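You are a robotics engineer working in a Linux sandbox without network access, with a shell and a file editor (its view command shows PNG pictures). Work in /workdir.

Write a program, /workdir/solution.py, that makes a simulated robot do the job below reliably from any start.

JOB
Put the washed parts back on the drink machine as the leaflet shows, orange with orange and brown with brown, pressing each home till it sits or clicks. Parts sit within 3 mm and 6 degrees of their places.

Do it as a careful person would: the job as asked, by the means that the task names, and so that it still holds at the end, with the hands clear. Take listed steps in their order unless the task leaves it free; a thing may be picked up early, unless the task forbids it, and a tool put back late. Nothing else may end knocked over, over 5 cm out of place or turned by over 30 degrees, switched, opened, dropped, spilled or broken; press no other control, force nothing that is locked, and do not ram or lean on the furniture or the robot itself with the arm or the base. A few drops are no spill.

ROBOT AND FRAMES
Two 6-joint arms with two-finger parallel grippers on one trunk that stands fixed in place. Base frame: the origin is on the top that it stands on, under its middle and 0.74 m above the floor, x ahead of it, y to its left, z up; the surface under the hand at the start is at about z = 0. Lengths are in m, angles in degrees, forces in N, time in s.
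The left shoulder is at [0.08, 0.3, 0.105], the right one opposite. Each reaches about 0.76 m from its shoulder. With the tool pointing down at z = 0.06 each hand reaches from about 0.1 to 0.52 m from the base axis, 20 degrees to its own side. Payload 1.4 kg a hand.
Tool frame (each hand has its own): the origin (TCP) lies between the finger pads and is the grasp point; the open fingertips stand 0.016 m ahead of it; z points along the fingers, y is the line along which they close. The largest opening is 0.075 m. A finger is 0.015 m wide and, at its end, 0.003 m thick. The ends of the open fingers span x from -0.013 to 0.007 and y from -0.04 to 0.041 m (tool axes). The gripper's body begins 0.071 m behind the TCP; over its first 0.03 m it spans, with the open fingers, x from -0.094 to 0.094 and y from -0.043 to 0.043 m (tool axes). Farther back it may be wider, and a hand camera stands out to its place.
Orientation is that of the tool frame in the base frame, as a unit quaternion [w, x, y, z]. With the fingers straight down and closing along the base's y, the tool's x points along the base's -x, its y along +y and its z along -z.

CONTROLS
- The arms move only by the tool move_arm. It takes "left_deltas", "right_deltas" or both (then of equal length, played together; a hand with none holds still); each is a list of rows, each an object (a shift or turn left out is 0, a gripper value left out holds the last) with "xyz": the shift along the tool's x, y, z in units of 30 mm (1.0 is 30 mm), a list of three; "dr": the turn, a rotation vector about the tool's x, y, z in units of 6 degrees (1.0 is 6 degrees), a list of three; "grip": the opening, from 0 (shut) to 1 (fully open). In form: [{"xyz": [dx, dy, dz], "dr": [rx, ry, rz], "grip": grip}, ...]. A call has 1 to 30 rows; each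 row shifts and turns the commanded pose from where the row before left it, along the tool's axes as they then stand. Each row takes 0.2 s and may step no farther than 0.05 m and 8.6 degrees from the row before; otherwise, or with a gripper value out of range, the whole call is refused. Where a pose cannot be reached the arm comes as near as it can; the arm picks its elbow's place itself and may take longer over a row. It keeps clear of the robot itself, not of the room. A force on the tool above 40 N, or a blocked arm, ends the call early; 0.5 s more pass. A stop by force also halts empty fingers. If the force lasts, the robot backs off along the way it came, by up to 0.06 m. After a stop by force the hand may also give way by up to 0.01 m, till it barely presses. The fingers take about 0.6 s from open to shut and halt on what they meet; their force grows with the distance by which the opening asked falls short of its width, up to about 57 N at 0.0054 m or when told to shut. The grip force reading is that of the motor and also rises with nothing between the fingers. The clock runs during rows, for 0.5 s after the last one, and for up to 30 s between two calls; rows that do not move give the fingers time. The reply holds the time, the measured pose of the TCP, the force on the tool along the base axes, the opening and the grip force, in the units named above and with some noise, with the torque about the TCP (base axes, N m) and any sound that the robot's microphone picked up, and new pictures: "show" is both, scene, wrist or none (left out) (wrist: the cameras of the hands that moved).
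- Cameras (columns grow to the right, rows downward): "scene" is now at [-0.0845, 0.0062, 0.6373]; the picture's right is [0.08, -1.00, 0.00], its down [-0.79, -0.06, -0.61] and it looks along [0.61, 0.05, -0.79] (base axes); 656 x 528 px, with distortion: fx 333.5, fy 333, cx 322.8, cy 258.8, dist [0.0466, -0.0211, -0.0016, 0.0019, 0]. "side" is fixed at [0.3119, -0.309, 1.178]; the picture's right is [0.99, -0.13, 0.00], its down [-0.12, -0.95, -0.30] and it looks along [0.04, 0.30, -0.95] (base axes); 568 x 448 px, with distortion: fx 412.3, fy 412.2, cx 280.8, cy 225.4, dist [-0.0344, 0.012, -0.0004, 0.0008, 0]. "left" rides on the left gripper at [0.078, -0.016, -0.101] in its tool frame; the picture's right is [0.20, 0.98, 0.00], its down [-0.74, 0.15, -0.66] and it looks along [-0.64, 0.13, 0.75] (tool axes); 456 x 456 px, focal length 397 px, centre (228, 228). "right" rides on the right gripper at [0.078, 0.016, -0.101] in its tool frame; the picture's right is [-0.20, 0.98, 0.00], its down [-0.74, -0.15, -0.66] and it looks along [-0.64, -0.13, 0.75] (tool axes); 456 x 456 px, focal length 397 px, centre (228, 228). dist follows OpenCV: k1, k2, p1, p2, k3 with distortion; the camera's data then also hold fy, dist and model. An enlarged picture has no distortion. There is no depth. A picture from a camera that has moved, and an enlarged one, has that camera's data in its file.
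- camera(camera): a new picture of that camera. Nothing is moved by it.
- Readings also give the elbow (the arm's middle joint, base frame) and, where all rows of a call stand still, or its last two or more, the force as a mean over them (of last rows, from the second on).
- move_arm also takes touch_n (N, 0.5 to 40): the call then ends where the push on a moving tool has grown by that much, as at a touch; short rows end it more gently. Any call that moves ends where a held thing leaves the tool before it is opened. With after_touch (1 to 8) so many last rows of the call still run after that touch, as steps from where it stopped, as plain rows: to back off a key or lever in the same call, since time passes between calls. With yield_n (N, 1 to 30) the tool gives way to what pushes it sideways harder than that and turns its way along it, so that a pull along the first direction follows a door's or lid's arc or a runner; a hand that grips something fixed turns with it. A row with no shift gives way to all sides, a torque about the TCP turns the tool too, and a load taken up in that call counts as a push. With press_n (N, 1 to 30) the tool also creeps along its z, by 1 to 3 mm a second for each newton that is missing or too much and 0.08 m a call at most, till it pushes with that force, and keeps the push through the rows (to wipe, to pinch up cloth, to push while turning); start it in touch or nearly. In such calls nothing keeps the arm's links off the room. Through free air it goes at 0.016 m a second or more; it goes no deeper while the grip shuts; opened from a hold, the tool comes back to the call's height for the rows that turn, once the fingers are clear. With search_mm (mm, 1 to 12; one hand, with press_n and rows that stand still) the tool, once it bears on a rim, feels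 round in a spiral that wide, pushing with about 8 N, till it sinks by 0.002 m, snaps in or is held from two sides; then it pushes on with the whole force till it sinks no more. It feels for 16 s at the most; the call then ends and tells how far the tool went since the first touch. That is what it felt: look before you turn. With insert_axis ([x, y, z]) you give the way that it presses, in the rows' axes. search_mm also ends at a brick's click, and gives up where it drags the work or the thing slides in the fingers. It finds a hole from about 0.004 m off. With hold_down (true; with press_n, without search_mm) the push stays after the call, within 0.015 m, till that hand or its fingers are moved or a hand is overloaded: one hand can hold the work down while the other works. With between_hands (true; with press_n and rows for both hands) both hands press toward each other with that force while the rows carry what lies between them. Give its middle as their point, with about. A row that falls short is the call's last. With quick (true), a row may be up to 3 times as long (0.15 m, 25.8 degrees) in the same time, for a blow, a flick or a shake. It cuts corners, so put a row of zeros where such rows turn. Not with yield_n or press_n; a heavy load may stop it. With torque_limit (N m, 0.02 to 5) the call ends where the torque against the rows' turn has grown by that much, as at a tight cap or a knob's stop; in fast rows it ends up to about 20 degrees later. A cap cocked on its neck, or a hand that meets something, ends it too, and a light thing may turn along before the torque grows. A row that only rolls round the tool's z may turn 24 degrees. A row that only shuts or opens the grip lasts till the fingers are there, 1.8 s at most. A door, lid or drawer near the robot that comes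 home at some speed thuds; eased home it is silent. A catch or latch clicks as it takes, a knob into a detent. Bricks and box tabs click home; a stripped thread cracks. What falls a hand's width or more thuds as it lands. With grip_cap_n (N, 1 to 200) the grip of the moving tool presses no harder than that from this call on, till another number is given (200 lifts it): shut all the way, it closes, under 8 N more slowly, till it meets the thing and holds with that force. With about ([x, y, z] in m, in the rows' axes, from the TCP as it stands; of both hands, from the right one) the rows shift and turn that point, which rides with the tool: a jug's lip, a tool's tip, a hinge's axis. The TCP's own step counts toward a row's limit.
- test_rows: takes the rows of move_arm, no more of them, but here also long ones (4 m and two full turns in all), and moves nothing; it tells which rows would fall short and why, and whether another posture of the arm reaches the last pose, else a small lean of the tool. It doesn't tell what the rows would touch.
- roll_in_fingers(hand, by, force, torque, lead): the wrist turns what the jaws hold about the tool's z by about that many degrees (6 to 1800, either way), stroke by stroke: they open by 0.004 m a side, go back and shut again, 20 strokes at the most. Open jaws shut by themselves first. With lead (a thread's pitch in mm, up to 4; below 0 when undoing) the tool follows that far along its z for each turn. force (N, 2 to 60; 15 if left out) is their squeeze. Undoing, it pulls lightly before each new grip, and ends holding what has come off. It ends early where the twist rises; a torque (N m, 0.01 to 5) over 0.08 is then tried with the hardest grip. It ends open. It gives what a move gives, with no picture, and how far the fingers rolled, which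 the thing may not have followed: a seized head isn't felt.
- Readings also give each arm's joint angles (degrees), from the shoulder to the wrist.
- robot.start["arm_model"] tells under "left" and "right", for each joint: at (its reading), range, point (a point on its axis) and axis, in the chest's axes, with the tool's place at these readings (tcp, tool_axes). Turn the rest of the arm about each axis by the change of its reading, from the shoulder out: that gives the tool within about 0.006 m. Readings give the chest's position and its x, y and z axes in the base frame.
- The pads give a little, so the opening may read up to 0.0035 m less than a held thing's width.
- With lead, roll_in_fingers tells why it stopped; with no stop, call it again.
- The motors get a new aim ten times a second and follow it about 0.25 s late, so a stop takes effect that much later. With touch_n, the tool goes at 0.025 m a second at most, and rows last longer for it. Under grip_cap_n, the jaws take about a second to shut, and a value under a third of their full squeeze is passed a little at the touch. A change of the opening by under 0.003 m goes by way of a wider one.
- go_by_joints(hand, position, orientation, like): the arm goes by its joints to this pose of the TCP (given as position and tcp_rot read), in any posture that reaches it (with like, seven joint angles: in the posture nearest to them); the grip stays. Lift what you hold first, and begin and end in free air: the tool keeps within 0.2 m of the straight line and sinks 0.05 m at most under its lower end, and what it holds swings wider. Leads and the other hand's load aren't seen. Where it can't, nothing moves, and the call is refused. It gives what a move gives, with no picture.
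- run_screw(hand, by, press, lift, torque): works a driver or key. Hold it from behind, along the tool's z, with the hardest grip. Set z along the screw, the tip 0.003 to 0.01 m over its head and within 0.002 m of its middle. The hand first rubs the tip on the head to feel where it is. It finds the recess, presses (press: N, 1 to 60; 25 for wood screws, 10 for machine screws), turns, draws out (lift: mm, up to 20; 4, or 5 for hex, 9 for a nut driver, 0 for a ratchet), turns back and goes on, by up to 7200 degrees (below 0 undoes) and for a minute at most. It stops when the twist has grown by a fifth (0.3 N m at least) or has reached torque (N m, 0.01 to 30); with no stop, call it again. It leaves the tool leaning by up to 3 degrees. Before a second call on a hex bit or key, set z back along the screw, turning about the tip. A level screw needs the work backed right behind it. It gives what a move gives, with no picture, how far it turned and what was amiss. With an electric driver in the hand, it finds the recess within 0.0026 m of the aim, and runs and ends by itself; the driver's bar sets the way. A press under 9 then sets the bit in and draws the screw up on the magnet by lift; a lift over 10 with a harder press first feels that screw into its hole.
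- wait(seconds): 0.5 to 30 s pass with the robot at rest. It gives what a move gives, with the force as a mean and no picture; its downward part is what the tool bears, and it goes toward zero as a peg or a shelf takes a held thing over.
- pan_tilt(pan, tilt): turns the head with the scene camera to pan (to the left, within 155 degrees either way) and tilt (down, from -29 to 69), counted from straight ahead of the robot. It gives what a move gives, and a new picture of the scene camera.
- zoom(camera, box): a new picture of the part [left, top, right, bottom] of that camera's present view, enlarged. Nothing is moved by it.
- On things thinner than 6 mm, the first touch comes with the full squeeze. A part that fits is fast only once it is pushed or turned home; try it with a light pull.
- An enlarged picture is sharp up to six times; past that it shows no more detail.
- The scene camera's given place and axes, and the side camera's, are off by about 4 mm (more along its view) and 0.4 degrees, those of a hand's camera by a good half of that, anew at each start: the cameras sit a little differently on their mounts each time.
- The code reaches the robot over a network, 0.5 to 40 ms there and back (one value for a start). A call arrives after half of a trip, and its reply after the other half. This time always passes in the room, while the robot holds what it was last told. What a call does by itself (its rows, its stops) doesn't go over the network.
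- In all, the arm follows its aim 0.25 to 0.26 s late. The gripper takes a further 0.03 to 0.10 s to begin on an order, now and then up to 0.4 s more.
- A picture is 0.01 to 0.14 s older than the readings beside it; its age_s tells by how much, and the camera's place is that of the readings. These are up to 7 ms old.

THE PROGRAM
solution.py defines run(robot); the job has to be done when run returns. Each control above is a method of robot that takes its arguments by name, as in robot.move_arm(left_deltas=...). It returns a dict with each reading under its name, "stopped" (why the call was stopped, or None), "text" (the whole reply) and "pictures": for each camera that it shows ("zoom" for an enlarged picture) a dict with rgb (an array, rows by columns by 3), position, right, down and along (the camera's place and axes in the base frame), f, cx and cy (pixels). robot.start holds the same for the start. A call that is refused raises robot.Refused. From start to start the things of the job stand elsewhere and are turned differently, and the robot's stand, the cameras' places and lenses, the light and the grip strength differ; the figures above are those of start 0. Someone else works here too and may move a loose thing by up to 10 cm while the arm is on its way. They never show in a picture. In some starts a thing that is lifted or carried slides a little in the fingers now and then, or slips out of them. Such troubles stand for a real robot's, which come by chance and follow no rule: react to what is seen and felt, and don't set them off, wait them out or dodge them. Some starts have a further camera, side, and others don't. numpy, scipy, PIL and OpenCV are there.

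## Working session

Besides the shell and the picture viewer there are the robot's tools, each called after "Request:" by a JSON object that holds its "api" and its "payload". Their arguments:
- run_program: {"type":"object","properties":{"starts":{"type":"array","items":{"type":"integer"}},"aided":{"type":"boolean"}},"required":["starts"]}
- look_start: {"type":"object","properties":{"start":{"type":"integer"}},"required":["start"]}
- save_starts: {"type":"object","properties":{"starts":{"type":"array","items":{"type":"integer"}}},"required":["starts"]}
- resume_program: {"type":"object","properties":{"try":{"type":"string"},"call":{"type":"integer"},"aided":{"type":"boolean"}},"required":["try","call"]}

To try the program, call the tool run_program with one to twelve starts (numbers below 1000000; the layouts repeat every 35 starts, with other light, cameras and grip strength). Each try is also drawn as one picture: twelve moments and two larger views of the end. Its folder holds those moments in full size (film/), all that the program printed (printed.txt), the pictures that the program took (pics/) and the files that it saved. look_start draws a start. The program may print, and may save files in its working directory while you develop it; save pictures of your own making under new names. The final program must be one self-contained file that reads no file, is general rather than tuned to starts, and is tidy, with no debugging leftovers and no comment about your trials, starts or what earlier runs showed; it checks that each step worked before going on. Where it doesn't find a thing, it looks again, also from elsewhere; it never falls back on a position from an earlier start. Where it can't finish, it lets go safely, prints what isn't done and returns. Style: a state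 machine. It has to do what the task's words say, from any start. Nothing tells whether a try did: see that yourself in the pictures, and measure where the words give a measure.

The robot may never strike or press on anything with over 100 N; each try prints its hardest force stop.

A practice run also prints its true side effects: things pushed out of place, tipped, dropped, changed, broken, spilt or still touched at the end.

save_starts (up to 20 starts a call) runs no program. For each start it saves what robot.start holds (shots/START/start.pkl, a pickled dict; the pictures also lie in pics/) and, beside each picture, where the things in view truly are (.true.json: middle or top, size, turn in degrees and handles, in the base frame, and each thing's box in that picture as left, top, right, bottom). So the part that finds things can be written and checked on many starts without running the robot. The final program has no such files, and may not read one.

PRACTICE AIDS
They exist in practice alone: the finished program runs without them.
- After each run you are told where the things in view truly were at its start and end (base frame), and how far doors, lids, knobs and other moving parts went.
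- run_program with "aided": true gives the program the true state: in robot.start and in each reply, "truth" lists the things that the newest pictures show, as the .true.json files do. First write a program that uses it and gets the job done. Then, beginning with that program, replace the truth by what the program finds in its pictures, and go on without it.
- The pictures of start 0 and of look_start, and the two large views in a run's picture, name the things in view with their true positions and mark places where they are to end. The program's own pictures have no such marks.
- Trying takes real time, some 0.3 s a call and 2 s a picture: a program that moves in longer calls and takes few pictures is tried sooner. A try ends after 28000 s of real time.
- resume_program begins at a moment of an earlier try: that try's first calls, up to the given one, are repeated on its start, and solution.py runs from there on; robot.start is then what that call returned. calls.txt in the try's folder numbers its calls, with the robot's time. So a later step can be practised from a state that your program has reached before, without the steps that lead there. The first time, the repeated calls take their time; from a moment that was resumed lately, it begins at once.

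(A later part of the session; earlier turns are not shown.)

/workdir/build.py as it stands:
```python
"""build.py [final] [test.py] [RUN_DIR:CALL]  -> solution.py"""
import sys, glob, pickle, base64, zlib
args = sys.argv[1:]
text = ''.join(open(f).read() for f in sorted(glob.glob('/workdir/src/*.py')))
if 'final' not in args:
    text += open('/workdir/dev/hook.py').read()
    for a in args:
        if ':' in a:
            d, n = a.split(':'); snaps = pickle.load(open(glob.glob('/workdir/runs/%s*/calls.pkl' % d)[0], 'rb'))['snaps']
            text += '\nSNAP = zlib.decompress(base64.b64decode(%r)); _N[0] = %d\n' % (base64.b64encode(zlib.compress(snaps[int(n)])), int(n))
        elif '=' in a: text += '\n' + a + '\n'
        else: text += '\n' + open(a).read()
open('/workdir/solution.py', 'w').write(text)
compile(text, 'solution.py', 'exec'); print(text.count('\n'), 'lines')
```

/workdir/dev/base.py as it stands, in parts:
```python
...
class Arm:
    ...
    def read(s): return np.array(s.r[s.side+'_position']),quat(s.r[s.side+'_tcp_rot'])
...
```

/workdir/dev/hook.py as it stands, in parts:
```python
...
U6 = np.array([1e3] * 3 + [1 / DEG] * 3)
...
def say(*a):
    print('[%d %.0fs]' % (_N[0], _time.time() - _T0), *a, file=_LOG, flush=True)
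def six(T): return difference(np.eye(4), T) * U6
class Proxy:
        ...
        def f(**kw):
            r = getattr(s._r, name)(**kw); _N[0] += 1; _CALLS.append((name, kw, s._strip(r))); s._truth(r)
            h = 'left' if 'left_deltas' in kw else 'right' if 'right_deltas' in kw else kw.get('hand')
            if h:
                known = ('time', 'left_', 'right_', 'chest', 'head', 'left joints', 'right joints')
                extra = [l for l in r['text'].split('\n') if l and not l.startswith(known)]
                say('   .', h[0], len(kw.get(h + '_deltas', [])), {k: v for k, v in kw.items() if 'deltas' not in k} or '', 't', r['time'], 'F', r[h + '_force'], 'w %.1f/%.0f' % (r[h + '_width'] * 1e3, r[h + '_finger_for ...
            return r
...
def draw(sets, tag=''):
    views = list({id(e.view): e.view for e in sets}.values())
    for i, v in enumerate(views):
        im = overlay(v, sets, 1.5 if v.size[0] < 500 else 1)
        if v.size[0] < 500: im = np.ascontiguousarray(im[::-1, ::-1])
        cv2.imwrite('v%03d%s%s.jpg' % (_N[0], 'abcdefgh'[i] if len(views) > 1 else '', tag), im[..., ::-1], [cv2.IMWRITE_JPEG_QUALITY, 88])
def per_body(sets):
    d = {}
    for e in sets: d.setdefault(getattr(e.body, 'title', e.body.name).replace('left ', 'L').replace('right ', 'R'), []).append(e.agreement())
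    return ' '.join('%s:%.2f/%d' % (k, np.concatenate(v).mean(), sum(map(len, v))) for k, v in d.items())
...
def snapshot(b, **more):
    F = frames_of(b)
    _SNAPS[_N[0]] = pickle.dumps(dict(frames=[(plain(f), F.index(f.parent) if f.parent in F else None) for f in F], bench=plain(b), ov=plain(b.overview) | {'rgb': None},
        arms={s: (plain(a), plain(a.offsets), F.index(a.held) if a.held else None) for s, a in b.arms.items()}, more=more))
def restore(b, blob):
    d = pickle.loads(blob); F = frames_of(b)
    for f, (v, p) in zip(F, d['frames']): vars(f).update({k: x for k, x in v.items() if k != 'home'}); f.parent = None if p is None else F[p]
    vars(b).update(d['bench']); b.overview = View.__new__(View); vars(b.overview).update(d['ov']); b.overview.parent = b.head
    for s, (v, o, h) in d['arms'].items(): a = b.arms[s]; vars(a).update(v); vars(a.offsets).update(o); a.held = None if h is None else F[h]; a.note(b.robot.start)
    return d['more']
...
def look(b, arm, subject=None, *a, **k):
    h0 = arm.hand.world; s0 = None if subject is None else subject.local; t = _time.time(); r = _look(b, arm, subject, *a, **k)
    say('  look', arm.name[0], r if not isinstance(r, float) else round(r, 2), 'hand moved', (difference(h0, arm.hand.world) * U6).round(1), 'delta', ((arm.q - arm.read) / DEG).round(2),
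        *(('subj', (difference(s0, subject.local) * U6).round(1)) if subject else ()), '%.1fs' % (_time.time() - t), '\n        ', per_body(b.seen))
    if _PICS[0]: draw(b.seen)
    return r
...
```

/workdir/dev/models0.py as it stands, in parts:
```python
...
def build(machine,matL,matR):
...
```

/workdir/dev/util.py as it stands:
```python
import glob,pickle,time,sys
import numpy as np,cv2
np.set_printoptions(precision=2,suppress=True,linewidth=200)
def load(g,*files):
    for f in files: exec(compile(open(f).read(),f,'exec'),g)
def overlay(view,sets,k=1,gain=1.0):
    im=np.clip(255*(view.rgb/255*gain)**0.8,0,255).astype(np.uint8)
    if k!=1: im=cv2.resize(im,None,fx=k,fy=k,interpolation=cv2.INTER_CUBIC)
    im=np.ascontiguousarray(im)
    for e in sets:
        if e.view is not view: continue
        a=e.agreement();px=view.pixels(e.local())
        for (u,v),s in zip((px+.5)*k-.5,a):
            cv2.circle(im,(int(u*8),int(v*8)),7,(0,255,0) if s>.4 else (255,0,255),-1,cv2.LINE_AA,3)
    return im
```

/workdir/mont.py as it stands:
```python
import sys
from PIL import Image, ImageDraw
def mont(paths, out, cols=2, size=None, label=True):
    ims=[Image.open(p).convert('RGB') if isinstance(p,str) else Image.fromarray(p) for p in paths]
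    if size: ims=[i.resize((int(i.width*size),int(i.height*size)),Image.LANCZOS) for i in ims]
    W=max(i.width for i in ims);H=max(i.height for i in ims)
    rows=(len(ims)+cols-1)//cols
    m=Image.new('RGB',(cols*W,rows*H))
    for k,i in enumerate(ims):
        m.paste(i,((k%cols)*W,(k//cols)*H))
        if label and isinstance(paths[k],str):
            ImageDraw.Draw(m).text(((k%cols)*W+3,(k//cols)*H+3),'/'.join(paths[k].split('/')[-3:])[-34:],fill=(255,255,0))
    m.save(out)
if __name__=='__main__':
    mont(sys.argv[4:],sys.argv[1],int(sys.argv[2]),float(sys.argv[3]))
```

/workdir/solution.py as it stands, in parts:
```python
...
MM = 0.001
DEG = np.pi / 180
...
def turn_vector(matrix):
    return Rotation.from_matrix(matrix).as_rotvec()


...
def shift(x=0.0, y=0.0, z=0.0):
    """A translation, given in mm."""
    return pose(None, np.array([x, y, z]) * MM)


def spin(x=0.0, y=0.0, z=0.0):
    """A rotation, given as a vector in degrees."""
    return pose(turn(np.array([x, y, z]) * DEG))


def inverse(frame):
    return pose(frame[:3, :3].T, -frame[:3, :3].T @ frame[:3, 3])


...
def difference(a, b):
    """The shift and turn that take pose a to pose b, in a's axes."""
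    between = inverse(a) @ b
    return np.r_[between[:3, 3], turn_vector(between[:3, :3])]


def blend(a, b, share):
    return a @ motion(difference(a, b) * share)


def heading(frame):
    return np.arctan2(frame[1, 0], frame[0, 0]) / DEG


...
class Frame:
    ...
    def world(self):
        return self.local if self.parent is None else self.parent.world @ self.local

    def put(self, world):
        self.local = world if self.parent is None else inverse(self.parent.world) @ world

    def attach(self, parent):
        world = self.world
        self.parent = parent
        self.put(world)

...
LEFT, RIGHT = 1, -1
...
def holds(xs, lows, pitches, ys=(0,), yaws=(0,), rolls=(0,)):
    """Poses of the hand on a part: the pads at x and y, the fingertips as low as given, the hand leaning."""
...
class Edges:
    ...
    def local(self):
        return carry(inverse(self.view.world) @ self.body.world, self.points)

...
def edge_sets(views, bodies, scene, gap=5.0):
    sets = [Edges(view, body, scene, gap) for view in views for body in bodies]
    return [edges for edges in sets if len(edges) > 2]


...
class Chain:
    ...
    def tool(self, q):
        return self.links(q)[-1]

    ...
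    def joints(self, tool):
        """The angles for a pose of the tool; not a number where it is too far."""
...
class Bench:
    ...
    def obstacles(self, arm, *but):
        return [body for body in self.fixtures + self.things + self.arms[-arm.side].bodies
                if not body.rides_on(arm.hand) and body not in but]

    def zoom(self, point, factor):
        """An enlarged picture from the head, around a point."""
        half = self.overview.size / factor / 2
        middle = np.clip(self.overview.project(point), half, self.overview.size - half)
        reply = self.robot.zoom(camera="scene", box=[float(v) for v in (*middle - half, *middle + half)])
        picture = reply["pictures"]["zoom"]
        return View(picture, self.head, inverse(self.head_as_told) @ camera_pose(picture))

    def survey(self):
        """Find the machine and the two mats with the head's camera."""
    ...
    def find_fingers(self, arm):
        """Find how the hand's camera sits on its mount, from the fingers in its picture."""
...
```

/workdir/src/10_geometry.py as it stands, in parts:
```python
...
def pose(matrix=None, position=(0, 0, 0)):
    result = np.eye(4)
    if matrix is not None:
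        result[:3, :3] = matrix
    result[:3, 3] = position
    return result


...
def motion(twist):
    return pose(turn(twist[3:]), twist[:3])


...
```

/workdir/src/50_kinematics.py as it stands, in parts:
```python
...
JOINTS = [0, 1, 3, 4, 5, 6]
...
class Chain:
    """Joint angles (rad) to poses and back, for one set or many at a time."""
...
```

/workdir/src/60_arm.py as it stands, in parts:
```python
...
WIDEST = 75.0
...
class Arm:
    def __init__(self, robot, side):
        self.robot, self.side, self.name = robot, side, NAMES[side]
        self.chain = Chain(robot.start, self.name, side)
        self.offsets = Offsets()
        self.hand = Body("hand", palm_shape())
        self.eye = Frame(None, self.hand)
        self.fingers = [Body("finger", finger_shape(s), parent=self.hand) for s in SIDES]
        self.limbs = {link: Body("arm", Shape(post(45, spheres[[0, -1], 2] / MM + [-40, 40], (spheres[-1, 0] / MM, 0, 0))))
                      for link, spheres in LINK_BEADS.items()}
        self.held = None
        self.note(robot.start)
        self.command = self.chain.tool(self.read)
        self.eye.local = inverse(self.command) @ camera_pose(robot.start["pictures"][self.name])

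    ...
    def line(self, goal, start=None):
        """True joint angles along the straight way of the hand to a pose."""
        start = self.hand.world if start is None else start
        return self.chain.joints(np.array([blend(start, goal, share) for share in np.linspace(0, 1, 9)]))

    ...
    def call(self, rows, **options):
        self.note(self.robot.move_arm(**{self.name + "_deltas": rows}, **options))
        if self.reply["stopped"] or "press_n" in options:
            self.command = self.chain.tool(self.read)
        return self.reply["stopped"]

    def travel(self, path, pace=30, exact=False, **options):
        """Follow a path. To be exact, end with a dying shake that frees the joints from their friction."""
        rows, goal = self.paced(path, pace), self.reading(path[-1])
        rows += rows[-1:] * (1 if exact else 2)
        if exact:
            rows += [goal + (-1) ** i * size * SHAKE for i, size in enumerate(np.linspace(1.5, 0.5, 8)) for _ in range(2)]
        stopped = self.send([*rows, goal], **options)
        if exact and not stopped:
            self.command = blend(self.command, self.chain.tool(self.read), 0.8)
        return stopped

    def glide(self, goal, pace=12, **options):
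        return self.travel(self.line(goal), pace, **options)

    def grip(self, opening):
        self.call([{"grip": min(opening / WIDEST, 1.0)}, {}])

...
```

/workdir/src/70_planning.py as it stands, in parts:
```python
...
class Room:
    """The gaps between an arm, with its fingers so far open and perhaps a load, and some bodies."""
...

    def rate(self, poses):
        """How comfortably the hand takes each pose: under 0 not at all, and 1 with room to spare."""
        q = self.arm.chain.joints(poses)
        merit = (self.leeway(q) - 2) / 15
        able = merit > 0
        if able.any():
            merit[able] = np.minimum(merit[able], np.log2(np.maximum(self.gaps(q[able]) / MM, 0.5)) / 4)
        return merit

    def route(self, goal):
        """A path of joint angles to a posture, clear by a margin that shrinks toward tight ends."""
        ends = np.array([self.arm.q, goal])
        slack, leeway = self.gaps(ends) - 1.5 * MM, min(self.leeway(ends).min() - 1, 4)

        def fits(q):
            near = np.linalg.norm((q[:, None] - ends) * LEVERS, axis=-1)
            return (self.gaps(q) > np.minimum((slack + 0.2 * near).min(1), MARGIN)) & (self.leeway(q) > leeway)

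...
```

```bash
cd /workdir && cat runs/009_start3/log.txt | cut -c1-260; ls runs/009_start3
```

```text
[1 2s]    . l 13  t 3.3 F [0.4, -0.3, 1.1] w 75.0/0
[2 4s]    . r 13  t 6.4 F [-0.8, -0.5, 0.3] w 74.9/0
[6 19s] machine:0.85/1298 mat:0.73/669 pan:0.68/233 grille:0.54/251 Lfunnel:0.92/104 Rfunnel:0.88/90 Ltrap:0.68/90 Rtrap:0.74/86 Lcanister:0.76/415 Rcanister:0.71/354 Lauger:0.68/30 Rauger:0.87/30 panel:0.92/74 Lnozzle:0.88/26 Lchute:0.70/63 Llid:0.69/58 Rnozz
[7 20s] fingers 0.8138282451472627 [-1.52  0.22  3.21 -0.03 -0.1  -0.19]
[7 20s] route 2 0.0s
[8 25s]    . l 29  t 20.4 F [0.1, 1.5, -0.3] w 75.0/0
[8 25s]  err [ 0.9  0.3  0.3 -0.1  0.2 -0.2]
[9 29s]   look l 0.69 hand moved [ 2.4  1.2 -2.4  0.7 -0.4 -2. ] delta [-1.19 -1.06  0.53 -0.01 -1.15  0.88] 3.8s 
         machine:0.75/249 mat:0.58/94 pan:0.69/231 Lcanister:0.71/378 Lauger:0.71/6 Llid:0.59/92
[9 29s] route 2 0.0s
[10 32s]    . l 7  t 25.6 F [0.7, 0.0, 0.8] w 75.0/0
[10 32s]  err [-3.  -0.3 -0.3  0.3 -0.2 -0.2]
[11 34s]   look l 0.68 hand moved [-1.7  1.5  1.  -0.1 -0.2  0. ] delta [-1.43 -0.81  0.47 -0.36 -1.04  0.62] 1.4s 
         machine:0.82/17 mat:0.58/131 pan:0.62/170 Lnozzle:0.93/28 Lfunnel:0.89/39 Lcanister:0.69/390 Lauger:0.66/35 Llid:0.64/147
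[11 34s] route 2 0.0s
[12 37s]    . l 12  t 29.4 F [-1.5, -1.2, -4.0] w 75.0/0
[12 37s]  err [ 3.6 -1.6  1.5  0.4  0.7 -0.3]
[13 37s] fingers 0.6999776437158977 [0.27 2.38 1.62 0.13 0.09 0.31]
[13 37s] route 2 0.0s
[14 42s]    . r 30  t 36.1 F [1.0, 2.2, 1.4] w 74.9/0
[15 43s]    . r 2  t 37.0 F [-1.6, 0.3, -2.0] w 74.9/0
[15 43s]  err [ 0.4 -0.   2.1  0.1  0.3  0.1]
[16 47s]   look r 0.63 hand moved [ 1.   3.  -1.7  0.8 -0.3 -1.6] delta [ 1.63  0.35 -0.56  0.58  1.47 -0.02] 3.9s 
         machine:0.69/227 mat:0.55/159 grille:0.49/207 Rcanister:0.65/392 Rauger:0.74/7 Rlid:0.52/16 panel:0.84/83
[16 47s] route 2 0.0s
[17 50s]    . r 8  t 42.7 F [0.4, -0.2, 1.3] w 74.9/0
[17 50s]  err [-0.5  0.8 -2.7 -0.1 -0.2  0.2]
[18 52s]   look r 0.65 hand moved [-0.4 -1.  -0.6 -0.6 -0.4  0.4] delta [ 1.02 -0.17 -0.25  0.22  0.93 -0.17] 1.7s 
         mat:0.67/262 grille:0.48/211 Rnozzle:0.89/37 Rfunnel:0.73/51 Rcanister:0.68/379 Rauger:0.65/37 Rchute:0.77/10 Rlid:0.53/143 panel:0.83/81
[18 52s] route 2 0.0s
[19 54s]    . r 13  t 46.9 F [-0.1, 1.9, 1.2] w 74.9/0
[19 54s]  err [ 0.6 -0.3 -1.6 -0.2  0.2  0.5]
[19 55s] route 3 0.5s
[20 58s]    . l 19  t 51.8 F [-0.9, -0.2, -0.7] w 75.0/0
[20 58s]  err [ 1.   0.1  0.6 -0.3  0.4  0.4]
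[21 60s]   look l 0.7 hand moved [ 2.9 -3.1  1.1  0.4  0.3  0.4] delta [-0.65 -1.24  1.14 -0.14 -1.36  0.97] 2.5s 
         machine:0.76/685 mat:0.09/3 pan:0.19/87 Rcanister:0.99/3
[22 62s]    . l 7  t 55.6 F [1.6, -1.4, 2.2] w 75.0/0
[23 67s]    . l 22  t 60.5 F [-3.7, 1.9, -0.5] w 74.9/0
[23 67s] exact  err [-8.  -1.2 -5.8  0.2 -2.4 -0. ]
[24 68s]   look l 0.73 hand moved [ 0.2 -0.6  0.  -0.3 -0.1 -0.1] delta [-0.39 -1.26  1.2  -0.24 -0.86  1.32] 1.3s 
         machine:0.73/663 pan:0.66/50
[25 70s]    . l 6  t 62.8 F [-3.4, 1.7, -3.1] w 74.9/0
[26 71s]    . l 6  t 64.5 F [-0.6, 1.0, 6.5] w 75.0/0
[26 71s] comp  err [-6.7  6.1 -6.8 -1.5 -2.1  0.7]
[27 73s]   look l 0.7 hand moved [-0.5  1.1  0.  -0.2 -0.2 -0.1] delta [-0.51 -1.32  1.24 -0.37 -0.68  1.26] 1.1s 
         machine:0.70/646 mat:0.74/3 pan:0.69/116
[28 74s]    . l 7  t 67.2 F [-4.8, 3.8, -5.4] w 75.0/0
[29 78s]    . l 21  t 72.0 F [1.1, -5.1, 10.3] w 74.8/0
[29 78s] exact  err [-16.7  -7.4  -5.2   1.8  -3.5   0.2]
[30 79s]   look l 0.69 hand moved [-0.1 -1.9  0.1  0.4  0.   0.1] delta [-0.33 -1.26  1.22 -0.45 -1.07  1.25] 0.9s 
         machine:0.69/661 Rcanister:0.74/12
[31 80s]    . l 7  t 74.5 F [1.3, -2.5, 1.0] w 74.8/0
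[32 82s]    . l 7  t 76.4 F [2.3, -3.1, 4.1] w 74.8/0
[32 82s] comp  err [16.6  5.5  4.4 -1.3  4.  -0. ]
[33 83s]   look l 0.72 hand moved [ 0.4  0.6  0.  -0.1  0.1 -0.1] delta [-0.53 -1.26  1.2  -0.28 -0.93  1.3 ] 0.9s 
         machine:0.73/789 mat:0.61/23 pan:0.68/107
[34 84s]    . l 8  t 79.2 F [-0.2, 1.0, -1.1] w 74.8/0
[35 86s]    . l 21  t 83.9 F [0.6, -0.6, 0.0] w 74.8/0
[35 86s] exact  err [18.4  6.2  8.9 -1.8  4.6 -0.1]
[36 88s]   look l 0.71 hand moved [ 0.1 -0.2  0.5 -0.1  0.1  0. ] delta [-0.46 -1.18  1.25 -0.33 -0.85  1.33] 1.4s 
         machine:0.72/792 mat:0.59/16 pan:0.66/115
[37 89s]    . l 7  t 86.5 F [-0.1, 0.5, -0.5] w 74.8/0
[38 90s]    . l 7  t 88.4 F [0.6, -0.7, 1.4] w 74.8/0
[38 90s] comp  err [ 5.1  1.4 -0.8 -0.4  0.7  0.3]
[39 91s]   look l 0.71 hand moved [ 0.   0.3 -0.4 -0.   0.  -0.1] delta [-0.47 -1.22  1.19 -0.25 -0.87  1.36] 1.0s 
         machine:0.72/729 mat:0.66/4 pan:0.68/98
[40 92s]    . l 6  t 90.8 F [-2.9, 3.1, -3.3] w 74.8/0
[41 95s]    . l 21  t 95.5 F [2.8, -2.8, 1.0] w 74.8/0
[41 95s] exact  err [ 5.1  2.3  2.6 -0.4  1.3  0. ]
[42 96s]   look l 0.69 hand moved [-0.   0.6  0.2 -0.   0.1 -0.1] delta [-0.58 -1.17  1.18 -0.24 -0.89  1.34] 1.1s 
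         machine:0.70/736 mat:0.64/3 pan:0.66/106
[43 98s]    . l 6  t 98.0 F [-2.3, 3.6, -4.2] w 74.8/0
[44 99s]    . l 6  t 99.8 F [2.3, -2.8, 1.6] w 74.8/0
[44 99s] comp  err [ 1.8 -0.2  0.1 -0.2  0.5  0. ]
[45 100s]   look l 0.71 hand moved [ 0.2 -0.4  0.   0.   0.   0.1] delta [-0.48 -1.16  1.19 -0.22 -0.88  1.34] 1.1s 
         machine:0.71/729 pan:0.70/99
[45 100s] END
calls.pkl
calls.txt
film
film.png
log.txt
pics
printed.txt
solution.py
v006a.jpg
v006b.jpg
v006c.jpg
v007.jpg
v009.jpg
v011.jpg
v013.jpg
v016.jpg
v018.jpg
v021.jpg
v024.jpg
v027.jpg
v030.jpg
v033.jpg
v036.jpg
v039.jpg
v042.jpg
v045.jpg
```

```bash
cd /workdir && python3 - <<'E'
import pickle
c=pickle.load(open('runs/009_start3/calls.pkl','rb'))['calls']
for i in (20,22,23,25,26,28,29,31,32,34,35): print(i,c[i][2]['stopped'],c[i][2]['left_joint angles'],c[i][2]['left_position'],[l for l in c[i][2]['text'].split('\n') if not l.startswith(('left_','right_','chest','head','time'))])
E
python3 mont.py pics/a.png 3 0.8 runs/009_start3/v0{07,09,11,21,24,30}.jpg
```

```text
20 None [44.5, -1.2, 0.0, 88.8, 68.9, 96.9, 10.9] [0.2915, 0.089, 0.2016] ["left joints allow a turn about the tool's z of: [130.0, -110.0]"]
22 None [48.5, -1.2, 0.0, 89.5, 64.6, 104.5, 11.3] [0.3014, 0.0769, 0.2056] ["left joints allow a turn about the tool's z of: [130.0, -110.0]"]
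23 None [44.1, -3.5, 0.0, 96.1, 60.9, 97.2, 11.0] [0.2985, 0.0866, 0.1834] ["left joints allow a turn about the tool's z of: [130.0, -110.0]"]
25 None [39.8, 2.0, 0.0, 87.1, 70.4, 90.8, 3.6] [0.3029, 0.0971, 0.1922] ["left joints allow a turn about the tool's z of: [120.0, -120.0]"]
26 None [43.5, -3.5, 0.0, 95.9, 61.8, 98.3, 9.7] [0.3011, 0.0942, 0.184] ["left joints allow a turn about the tool's z of: [130.0, -110.0]"]
28 None [43.9, 0.2, 0.0, 89.8, 63.9, 93.8, 8.5] [0.3027, 0.0725, 0.194] ["left joints allow a turn about the tool's z of: [130.0, -110.0]"]
29 None [44.0, -2.6, 0.0, 94.9, 59.9, 95.3, 10.5] [0.302, 0.077, 0.1863] ["left joints allow a turn about the tool's z of: [130.0, -110.0]"]
31 None [42.6, -7.1, 0.0, 96.6, 69.9, 97.2, 10.8] [0.2718, 0.1223, 0.1891] ["left joints allow a turn about the tool's z of: [140.0, -110.0]"]
32 None [43.3, -2.3, 0.0, 97.9, 64.5, 96.8, 10.9] [0.2863, 0.1024, 0.1638] ["left joints allow a turn about the tool's z of: [130.0, -110.0]"]
34 None [48.5, 0.1, 0.0, 89.3, 72.8, 96.8, 14.7] [0.2636, 0.0825, 0.1896] ["left joints allow a turn about the tool's z of: [140.0, -100.0]"]
35 None [43.4, -1.7, 0.0, 98.4, 64.1, 97.1, 11.0] [0.2869, 0.1022, 0.1591] ["left joints allow a turn about the tool's z of: [130.0, -110.0]"]
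```

View /workdir/pics/a.png

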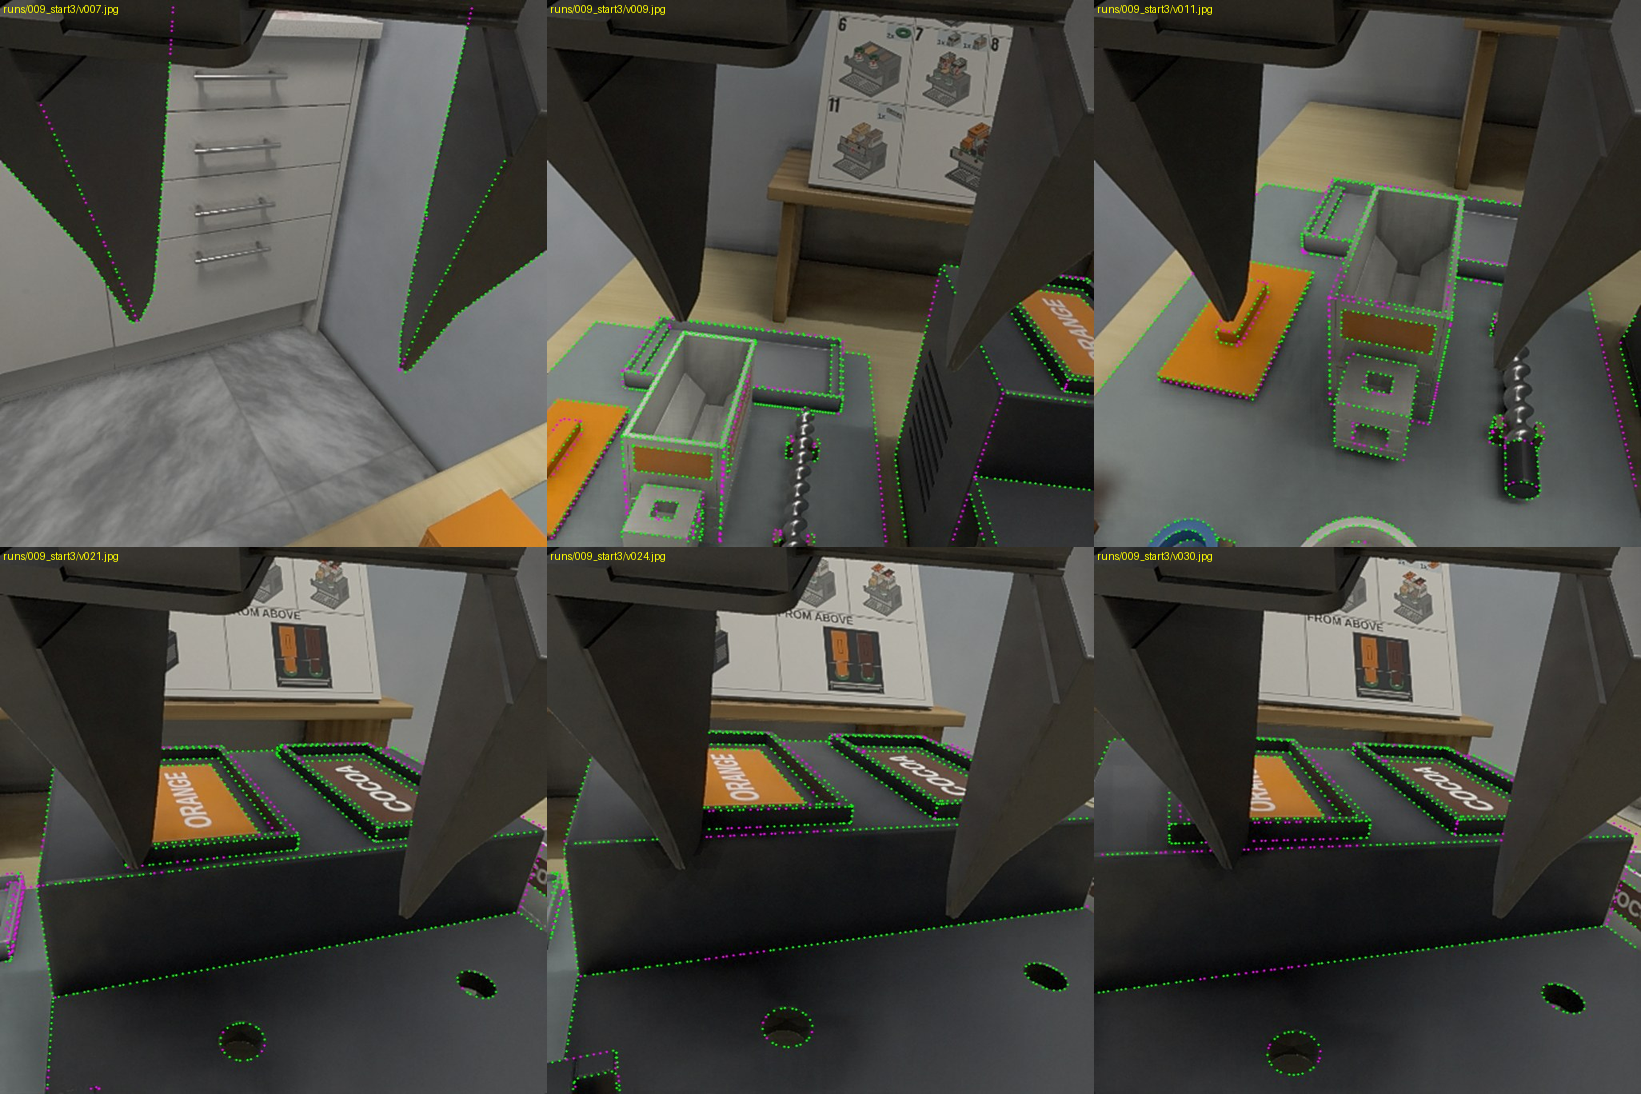

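```bash
cd /workdir
python3 - <<'E'
p='/workdir/src/60_arm.py';s=open(p).read()
s=s.replace('''        self.command = self.chain.tool(self.read)
        self.eye.local''','''        self.command, self.adrift = self.chain.tool(self.read), True
        self.eye.local''')
s=s.replace('''            self.command = self.chain.tool(self.read)
        return''','''            self.command, self.adrift = self.chain.tool(self.read), True
        return''')
s=s.replace('''            self.command = blend(self.command, self.chain.tool(self.read), 0.8)
''','''            if self.adrift or abs(self.read - goal).max() < 0.6 * DEG:
                self.command = blend(self.command, self.chain.tool(self.read), 1 if self.adrift else 0.5)
            self.adrift = False
''')
open(p,'w').write(s)
p='/workdir/src/70_planning.py';s=open(p).read()
i=s.index('    def rate(');j=s.index('    def route(')
s=s[:i]+'''    def strain(self, poses):
        """How near each pose of the hand comes to a joint's end or to touching; infinite where it gets there."""
        q = self.arm.chain.joints(poses)
        leeway, strain = self.leeway(q), np.full(q.shape[:-1], np.inf)
        able = leeway > 2
        if able.any():
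            gaps = self.gaps(q[able]) / MM
            strain[able] = np.where(gaps > 1, 6 / (leeway[able] - 1) + 4 / np.maximum(gaps - 0.5, 0.5), np.inf)
        return strain

'''+s[j:]
open(p,'w').write(s)
E
cat > dev/t_common.py <<'E'
def hand_at(x,y,z,yaw=0,pitch=0): return shift(x,y,z)@spin(z=yaw)@spin(y=180-pitch)
def rest(s): return hand_at(150,470*s,190,50*s,15)
def go(b,arm,T,opening=None,**kw):
    t=_time.time();room=Room(arm,b.obstacles(arm),max(opening or 0,arm.width),arm.held);path=room.route(arm.chain.joints(T));say('route',len(path),'%.1fs'%(_time.time()-t));r=arm.travel(path,opening=opening,**kw)
    err(arm,T);return r
def err(arm,T): d=inverse(T)@arm.hand.world;say(' err(world)',((arm.hand.world-T)[:3,3]*1e3).round(1),(T[:3,:3]@turn_vector(d[:3,:3])/DEG).round(1))
def begin(robot):
    b=Bench(robot)
    if 'SNAP' in globals(): b.more=restore(b,SNAP);return b
    for s,a in b.arms.items():
        up=shift(-40,0,60)@a.hand.world@spin(y=-12)
        a.travel(np.vstack([a.line(up),a.chain.joints(rest(s))]),40)
    views,sets=b.survey();draw(sets);say(per_body(sets),[six(f.local).round(1) for f in(b.machine,*b.mats.values())],difference(b.head_as_told,b.head.local)*U6)
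    for s,a in b.arms.items():
        e=a.eye.local;say('fingers',b.find_fingers(a),difference(e,a.eye.local)*U6);draw(b.seen)
        go(b,a,b.machine.world@hand_at(-60,190*s,230,-10*s,10),exact=True);b.look(a)
        go(b,a,b.mats[s].world@hand_at(-110,0,150,0,10));b.look(a)
        go(b,a,rest(s))
    snapshot(b);return b
def part_of(b,name,s): return next(p for p in b.parts if p.name==name and p.side==s)
def choose(b,p):
    a=b.arms[p.side];k=p.kind;opening=min(k.width+16,WIDEST);T=np.array([spin(z=360*i/k.turns) for i in range(k.turns)]);H=T[:,None]@k.holds[None]
    room=Room(a,b.obstacles(a,p),opening);home=b.machine.world@p.home
    pick=room.strain(p.world@H)+room.strain(shift(z=40)@p.world@H);put=room.strain(home@H)+room.strain(home@shift(*np.array(k.way)*-(k.depth+15))@H)
    i=(pick.min(0)+put.min(0)).argmin();say('choose',p.title,i,pick.min(0).round(1),put.min(0).round(1),pick[:,i].argmin(),put[:,i].argmin())
    return H[pick[:,i].argmin(),i],H[put[:,i].argmin(),i],opening
def fetch(b,p,hold,opening,lift=35):
    a=b.arms[p.side];go(b,a,shift(z=35)@p.world@hold,opening);b.look(a,p)
    a.glide(p.world@hold);err(a,p.world@hold);b.look(a,p);a.grip(0);p.attach(a.hand);a.held=p;p.local=shift(y=-p.local[1,3]/MM)@p.local if p.kind.name!='pan' else p.local
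    a.glide(shift(z=lift)@a.hand.world);b.look(a,p)
def where(b,p): return difference(b.machine.world@p.home,p.world)*U6
def respin(b,p,hold):
    """round part: redefine its frame so that the hold at home is the wanted one"""
    want=inverse(hold);p.local=p.local@spin(z=heading(inverse(p.local)@want))
def align(b,p,up,n=3):
    a=b.arms[p.side];goal=b.machine.world@p.home@shift(*np.array(p.kind.way)*-up)
    for i in range(n):
        a.glide(goal@inverse(p.local),exact=True);err(a,goal@inverse(p.local));b.look(a,p);say('part at',where(b,p).round(1))
E
cat > dev/t2.py <<'E'
def test(robot):
    b=begin(robot);a=b.arms[LEFT];p=part_of(b,'nozzle',LEFT)
    h,h2,op=choose(b,p);fetch(b,p,h,op);respin(b,p,h2);home=b.machine.world@p.home
    go(b,a,home@shift(z=40)@inverse(p.local));b.look(a,p);say('part at',where(b,p).round(1))
    z=b.zoom(p.middle,6);draw(edge_sets([z],b.things,b.scene))
    align(b,p,26,4);snapshot(b)
    z=b.zoom(p.middle,6);draw(edge_sets([z],b.things,b.scene))
    a.glide(home@shift(z=10)@inverse(p.local),6);b.look(a,p);say('part at',where(b,p).round(1))
    a.glide(home@shift(z=-3)@inverse(p.local),6);b.look(a,p);say('part at',where(b,p).round(1))
    way=list(a.hand.world[:3,:3].T@[0,0,-1])
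    a.call([{}]*10,press_n=15,insert_axis=way);b.look(a,p);say('part at',where(b,p).round(1))
    a.grip(op);p.attach(b.machine);a.held=None;a.glide(shift(z=35)@a.hand.world);b.look(a,p);say('part at',where(b,p).round(1))
E
python3 build.py dev/t_common.py dev/t2.py
```

```text
1314 lines
```

Request:
{"api": "run_program", "payload": {"starts": [3]}}

```text
start 3: the program ran to its end; ended at 90 s after 47 calls; force stops 0; side effects: none; picture: runs/010_start3/film.png
truly, at the start (base frame, m): mixing funnel middle [0.26, 0.288, 0.028], turned -90.0 degrees; steam trap middle [0.265, 0.205, 0.016], turned -90.0 degrees; auger middle [0.4, 0.225, 0.023], turned -90.0 degrees; mixing funnel middle [0.26, -0.227, 0.028], turned -96.0 degrees; steam trap middle [0.274, -0.145, 0.016], turned -96.0 degrees; auger middle [0.406, -0.179, 0.023], turned -96.0 degrees; drip pan middle [0.54, 0.29, 0.017], turned -90.0 degrees; drip grille middle [0.535, -0.289, 0.019], turned -96.0 degrees; front panel middle [0.435, -0.142, 0.036], turned -6.0 degrees; outlet nozzle middle [0.26, 0.355, 0.025], turned -90.0 degrees; orange canister middle [0.4, 0.298, 0.048], turned -90.0 degrees; powder chute middle [0.262, 0.428, 0.03], turned -90.0 degrees; canister lid middle [0.405, 0.395, 0.019], turned -90.0 degrees; outlet nozzle middle [0.253, -0.294, 0.025], turned -96.0 degrees; cocoa canister middle [0.398, -0.252, 0.048], turned -96.0 degrees; powder chute middle [0.247, -0.367, 0.03], turned -96.0 degrees
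truly, at the end (base frame, m): mixing funnel middle [0.26, 0.288, 0.028], turned -90.0 degrees; steam trap middle [0.265, 0.205, 0.016], turned -90.0 degrees; auger middle [0.4, 0.225, 0.023], turned -90.0 degrees; mixing funnel middle [0.26, -0.227, 0.028], turned -96.0 degrees; steam trap middle [0.274, -0.145, 0.016], turned -96.0 degrees; auger middle [0.406, -0.179, 0.023], turned -96.0 degrees; drip pan middle [0.54, 0.29, 0.017], turned -90.0 degrees; drip grille middle [0.535, -0.289, 0.019], turned -96.0 degrees; front panel middle [0.435, -0.142, 0.036], turned -6.0 degrees; outlet nozzle middle [0.282, 0.089, 0.133], turned 153.0 degrees; orange canister middle [0.4, 0.298, 0.048], turned -90.0 degrees; powder chute middle [0.262, 0.428, 0.03], turned -90.0 degrees; canister lid middle [0.405, 0.395, 0.019], turned -90.0 degrees; outlet nozzle middle [0.253, -0.294, 0.025], turned -96.0 degrees; cocoa canister middle [0.398, -0.252, 0.048], turned -96.0 degrees; powder chute middle [0.247, -0.367, 0.03], turned -96.0 degrees
```

```bash
cd /workdir && tail -n +28 runs/010_start3/log.txt | cut -c1-300; ls runs/010_start3
```

```text
[18 37s]   look r 0.64 hand moved [-1.4 -0.5  0.7  0.3  0.1 -0. ] delta [ 0.96 -0.21 -0.15  0.12  0.82 -0.5 ] 1.5s 
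         mat:0.68/217 grille:0.48/213 Rnozzle:0.91/14 Rfunnel:0.90/30 Rcanister:0.68/389 Rauger:0.62/33 Rchute:0.74/17 Rlid:0.55/148 panel:0.82/58
[18 37s] route 2 0.0s
[19 39s]    . r 13  t 37.0 F [-0.5, 0.1, 1.2] w 74.9/0
[19 39s]  err(world) [-0.3  2.1  4.7] [-0.7 -0.7 -1. ]
[19 39s] choose left nozzle 7 [1.2 1.1 1.1 1.1 1.2 1.2 1.2 1.2 1.3 1.3] [inf inf 4.8 4.  3.7 3.6 3.5 3.4 3.4 3.4] 6 23
[19 39s] route 2 0.0s
[20 41s]    . l 12  t 40.3 F [0.3, 0.7, 0.7] w 42.8/0
[20 41s]  err(world) [1.3 0.4 2.3] [0.2 0.3 0.3]
[21 43s]   look l 0.71 hand moved [ 0.8 -3.4 -0.   0.4  0.2 -0.4] delta [-1.36 -0.39  0.14 -1.04 -1.35  0.54] subj [-0.2  0.6  0.   0.  -0.  -0. ] 2.2s 
         mat:0.75/116 Lnozzle:0.68/101 Lfunnel:0.82/71 Lchute:0.71/130 Llid:0.54/55
[22 45s]    . l 7  t 43.7 F [1.1, -0.5, 0.7] w 42.8/0
[22 45s]  err(world) [0.5 0.7 2.9] [-0.   0.3  0.7]
[23 46s]   look l 0.7 hand moved [ 0.4 -0.4  0.   0.2  0.1 -0.2] delta [-1.36 -0.57  0.31 -1.3  -1.43  0.55] subj [-0.   0.2  0.   0.  -0.  -0. ] 1.3s 
         mat:0.71/58 Lnozzle:0.74/80 Lfunnel:0.67/211 Lchute:0.77/123 Llid:0.51/28
[24 47s]    . l 2  t 45.8 F [1.5, -0.8, 1.5] w 24.9/56
[25 49s]    . l 6  t 47.5 F [0.5, -0.5, -1.6] w 24.9/56
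[26 50s]   look l 0.69 hand moved [ 0.4 -0.4 -0.4  0.   0.   0.1] delta [-1.25 -0.38  0.13 -1.08 -1.38  0.5 ] subj [-0.  -0.8  0.1 -0.7 -0.2 -0. ] 0.8s 
         mat:0.74/133 Lnozzle:0.63/106 Lfunnel:0.81/54 Lchute:0.60/107 Llid:0.48/45
[26 53s] route 5 3.3s
[27 62s]    . l 24  t 56.5 F [-0.4, -1.1, 1.3] w 24.9/56
[27 62s]  err(world) [2.6 3.6 0.9] [0.7 0.5 0.9]
[28 65s]   look l 0.65 hand moved [ 6.3 -3.1 -1.1 -0.2  0.6 -0.1] delta [-0.06 -0.82  0.85 -0.06 -0.64  1.98] subj [-1.6  0.1  0.8 -0.4 -0.7  0. ] 2.4s 
         machine:0.63/644 pan:0.77/64 Lnozzle:0.71/107 Lauger:0.62/3
[28 65s] part at [-6.1  2.8 38.9  0.5  0.3  1.1]
[30 72s]    . l 20  t 62.9 F [0.6, -0.1, 0.2] w 24.9/56
[30 72s]  err(world) [3.4 1.4 2. ] [0.2 0.2 0.8]
[31 73s]   look l 0.74 hand moved [ 0.   1.7 -0.7 -0.1  0.  -0. ] delta [-0.31 -1.06  0.91  0.08 -0.71  1.77] subj [-1.6  0.1  0.5 -0.1  0.2  0. ] 1.4s 
         machine:0.75/601 pan:0.59/46 Lnozzle:0.73/111
[31 73s] part at [ 1.7  3.5 29.1  0.2  0.4  0.8]
[32 79s]    . l 19  t 67.9 F [0.6, -0.3, -1.0] w 24.9/56
[32 79s]  err(world) [3.7 2.2 1.4] [0.4 0.3 0.8]
[33 80s]   look l 0.75 hand moved [ 0.3 -0.8 -0.1  0.1 -0.   0.1] delta [-0.19 -1.1   0.97  0.   -0.76  1.71] subj [-0.5  0.1  0.2  0.   0.1  0. ] 1.0s 
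         machine:0.75/594 pan:0.74/32 Lnozzle:0.70/115
[33 80s] part at [ 2.5  1.9 27.5  0.4  0.4  0.6]
[34 85s]    . l 19  t 72.9 F [1.8, -0.8, 1.3] w 24.9/56
[34 85s]  err(world) [3.4 2.5 1.1] [0.5 0.4 0.6]
[35 86s]   look l 0.75 hand moved [-0.4  1.   0.3 -0.1  0.  -0.2] delta [-0.38 -1.08  0.95  0.03 -0.73  1.72] subj [-0.1  0.   0.   0.   0.1  0. ] 1.0s 
         machine:0.75/587 pan:0.82/34 Lnozzle:0.73/115
[35 86s] part at [ 3.7  3.7 27.1  0.5  0.5  0.8]
[36 91s]    . l 19  t 77.9 F [0.3, -0.5, -0.4] w 24.9/56
[36 91s]  err(world) [ 2.6  3.  -1. ] [0.9 0.5 0.7]
[37 92s]   look l 0.75 hand moved [ 0.3 -1.1 -0.2  0.2 -0.   0.2] delta [-0.2  -1.1   1.   -0.07 -0.78  1.68] subj [-0.  -0.  -0.  -0.1  0.1 -0. ] 1.3s 
         machine:0.75/588 pan:0.78/30 Lnozzle:0.69/115
[37 92s] part at [ 1.7  2.5 24.9  0.7  0.6  0.4]
[39 96s]    . l 6  t 80.7 F [-0.8, 0.8, 4.9] w 24.9/56
[40 97s]   look l 0.77 hand moved [ 0.1 -0.3 -0.2  0.1 -0.   0. ] delta [-0.17 -1.22  1.07 -0.1  -0.8   1.65] subj [-0.1 -0.   0.  -0.1  0.1  0. ] 1.0s 
         machine:0.78/557 pan:0.75/25 Lnozzle:0.68/115
[40 97s] part at [ 3.2  1.2 22.3 -0.9 -0.9  0.5]
[41 100s]    . l 8  t 83.5 F [-3.2, 0.1, 14.4] w 24.9/56
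[42 101s]   look l 0.79 hand moved [-0.4 -0.  -0.4  0.  -0.1  0.1] delta [-0.14 -1.29  1.01 -0.07 -0.76  1.57] subj [ 0.1 -0.  -0.  -0.   0.1 -0. ] 1.2s 
         machine:0.79/534 pan:0.77/24 Lnozzle:0.69/115
[42 101s] part at [ 4.1  0.4 22.  -1.6 -1.8  0.5]
[43 105s]    . l 10 {'press_n': 15, 'insert_axis': [np.float64(0.6095425234024469), np.float64(0.005174653429212064), np.float64(0.792736485300169)]} t 86.5 F [-5.5, 2.4, 17.5] w 24.9/56
[44 106s]   look l 0.8 hand moved [-0.2 -0.1 -0.6  0.1  0.  -0. ] delta [-0.17 -1.37  0.91  0.04 -0.87  1.53] subj [-0.2  0.   0.   0.1  0.2  0. ] 1.1s 
         machine:0.80/527 pan:0.69/5 Lnozzle:0.67/114
[44 106s] part at [ 4.  -0.2 22.  -2.5 -2.3  0.4]
[45 107s]    . l 2  t 88.3 F [-2.7, 0.5, 6.7] w 42.4/0
[46 109s]    . l 7  t 90.3 F [-1.2, -0.2, -1.2] w 42.5/0
[47 110s]   look l 0.75 hand moved [0.5 0.1 1.5 0.  0.2 0. ] delta [-0.32 -1.05  1.05 -0.16 -1.    1.48] subj [ 0.2 -0.6  0.   0.  -0.   0. ] 1.3s 
         machine:0.84/568 mat:0.94/6 pan:0.34/8 Lnozzle:0.11/77
[47 110s] part at [ 2.3  1.5 -0.5 -0.1 -0.1  0.4]
[47 110s] END
calls.pkl
calls.txt
film
film.png
log.txt
pics
printed.txt
solution.py
v006a.jpg
v006b.jpg
v006c.jpg
v007.jpg
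v009.jpg
v011.jpg
v013.jpg
v016.jpg
v018.jpg
v021.jpg
v023.jpg
v026.jpg
v028.jpg
v029.jpg
v031.jpg
v033.jpg
v035.jpg
v037.jpg
v038.jpg
v040.jpg
v042.jpg
v044.jpg
v047.jpg
```

```bash
cd /workdir && cat > dev/cmdchk.py <<'E'
import sys;sys.path[:0]=['dev','.']
from util import *
load(globals(),*sorted(glob.glob('src/[1-7]*.py')))
c=pickle.load(open(glob.glob('runs/%s*/calls.pkl'%sys.argv[1])[0],'rb'))['calls'];st=c[0][2]
for h,s in(('left',1),('right',-1)):
    C=Chain(st,h,s);P=lambda r:pose(Rotation.from_quat(np.roll(r[h+'_tcp_rot'],-1)).as_matrix(),r[h+'_position']);cmd=P(st)
    for i,(n,kw,r) in enumerate(c):
        if h+'_deltas' in kw:
            for w in kw[h+'_deltas']: cmd=cmd@motion(np.r_[np.array(w.get('xyz',[0]*3))*.03,np.array(w.get('dr',[0]*3))*6*DEG])
            q=np.array(r[h+'_joint angles'])[JOINTS]
            print(h[0],i,len(kw[h+'_deltas']),'dq',(q-C.joints(cmd)/DEG).round(1),'dp',((P(r)-cmd)[:3,3]*1e3).round(1),'fk',(difference(P(r),C.tool(q*DEG))*np.r_[[1e3]*3,[1/DEG]*3]).round(1),q)
E
python3 dev/cmdchk.py 010; python3 mont.py pics/a.png 3 0.8 runs/010_start3/v0{23,26,37,38,44,47}.jpg
```

```text
l 1 13 dq [ 0.5  0.1 -0.3  0.2  0.2  0.8] dp [ 1.5 -0.5  0.9] fk [ 0.3 -0.1 -0.1  0.   0.  -0. ] [-61.7 -19.1 104.4  80.   87.1 -10.9]
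l 8 29 dq [-37.   -2.7   6.9  -5.9  -1.9  -9.8] dp [  7.4 119.3 -19.4] fk [-0.1 -0.3  0.2  0.  -0.   0.1] [-16.3 -15.9  97.4  86.9  89.9   0.8]
l 10 7 dq [-34.5  -2.7   6.   -4.9   0.   -6.9] dp [ 40.6 139.5 -15.7] fk [-0.3 -0.6  0.   0.1  0.  -0. ] [  1.4  -6.8 104.2  73.6  92.1  -0.1]
l 12 12 dq [-35.    2.4   3.5  -6.3  -2.2  -6.5] dp [-58.5  88.6 -20.3] fk [ 0.2 -0.2  0.  -0.   0.1 -0. ] [-60.4 -18.8 104.4  81.2  89.1 -11.1]
l 20 12 dq [-36.   -3.4   6.3 -10.3   1.6 -10.5] dp [ 15.4 129.5 -16.5] fk [-0.2  0.1 -0.1 -0.  -0.  -0.1] [  3.4 -12.8 126.3  69.2 126.3  92.4]
l 22 7 dq [-36.5  -2.8   5.9 -10.4   1.5 -10.6] dp [ 14.5 128.  -16. ] fk [-0.   0.3  0.2 -0.1 -0.1  0.1] [  3.  -11.2 133.1  61.4 126.3  92.3]
l 24 2 dq [-36.5  -2.8   5.9 -10.4   1.5 -10.6] dp [ 14.4 128.  -16.1] fk [-0.1  0.2  0.1 -0.1 -0.1  0.1] [  3.  -11.2 133.1  61.4 126.3  92.3]
l 25 6 dq [-36.1  -3.5   7.1 -10.1   1.7 -10.5] dp [ 10.1 128.8 -19. ] fk [ 0.3  0.3  0.1 -0.   0.1  0.1] [  3.  -12.8 126.3  70.9 126.3  92.7]
l 27 24 dq [-30.8  -7.4  11.2  -5.   -0.   -3.4] dp [133.6 114.3 -18.6] fk [-0.3 -0.1  0.   0.1 -0.   0.1] [ 49.4 -10.  103.2  58.  110.4  28.1]
l 30 20 dq [-30.8  -7.2  10.9  -5.5  -0.2  -3.5] dp [135.2 116.2 -17.3] fk [ 0.  -0.  -0.1  0.   0.   0. ] [ 47.9  -9.4 105.4  54.4 109.4  26.4]
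l 32 19 dq [-30.9  -7.1  10.9  -5.4  -0.3  -3.6] dp [136.6 117.5 -17.9] fk [ 0.1 -0.2 -0.  -0.   0.   0. ] [ 47.9  -8.9 105.4  54.  109.5  26.3]
l 34 19 dq [-31.   -7.1  11.   -5.4  -0.4  -3.8] dp [136.1 118.2 -18.1] fk [-0.1 -0.1  0.1 -0.   0.   0. ] [ 47.7  -8.9 105.5  53.9 109.5  26.1]
l 36 19 dq [-30.8  -7.   11.3  -5.4  -0.1  -3.7] dp [135.7 118.2 -20.3] fk [-0.4 -0.3  0.  -0.  -0.  -0.1] [ 48.1  -8.9 105.9  53.7 109.8  26.2]
l 39 6 dq [-30.8  -8.2  10.   -5.   -0.2  -3.8] dp [136.2 117.5  -7. ] fk [ 0.3 -0.2  0.   0.   0.1  0. ] [ 48.1 -10.7 108.8  50.6 109.9  26.2]
l 41 8 dq [-30.7  -8.9   8.1  -3.7  -0.1  -3.8] dp [136.2 117.1   5.4] fk [-0.2 -0.6 -0.1  0.1 -0.  -0. ] [ 48.3 -11.6 110.1  49.  110.2  26.3]
l 43 10 dq [-30.7 -10.    9.5  -5.2  -0.1  -3.8] dp [136.  117.1   4.6] fk [-0.5 -0.4 -0.5  0.  -0.1 -0. ] [ 48.3 -12.7 111.5  47.5 110.2  26.3]
l 45 2 dq [-30.8  -7.6  11.6  -6.4  -0.1  -3.8] dp [135.5 117.8 -18. ] fk [-0.4  0.1 -0.2 -0.1 -0.1 -0. ] [ 48.2 -10.3 113.6  46.3 110.2  26.3]
l 46 7 dq [-30.6  -7.2  13.9  -8.2   0.2  -3.6] dp [134.8 118.  -29.8] fk [-0.3  0.1 -0.1 -0.1  0.  -0.1] [ 48.2  -6.8 109.   51.5 110.2  26.2]
r 2 13 dq [-0.2 -0.5  0.1  0.3  0.   0. ] dp [-1.8  2.   0.9] fk [-0.1 -0.2  0.2 -0.   0.1 -0.1] [-62.3 -19.8 104.8  80.2  87.  -11.6]
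r 14 30 dq [-41.4  -6.5   9.7  -5.9  -2.6 -16.9] dp [  40.2 -153.1  -16.7] fk [-0.1 -0.4  0.1 -0.   0.1  0.1] [ -1.8 -10.6  92.9  86.9  92.   12.4]
r 15 1 dq [-41.8  -6.7   9.8  -5.5  -3.  -16.9] dp [  38.2 -155.9  -16.5] fk [-0.3 -0.1 -0.2 -0.  -0.1  0. ] [ -1.8 -10.5  92.6  86.9  92.1  12.7]
r 17 7 dq [-37.7  -8.1  10.6  -4.7  -0.6 -12.9] dp [  70.8 -160.5  -11.9] fk [ 0.  -0.3 -0.2 -0.   0.1  0. ] [ 12.9  -5.4 102.6  73.6  93.9  20.2]
r 19 13 dq [-42.3   7.6  -0.4  -8.5  -5.4 -15.9] dp [ -42.8 -118.7  -14.8] fk [-0.2  0.2  0.2 -0.1 -0.  -0. ] [-63.  -19.5 104.1  80.1  86.4 -10.2]
```

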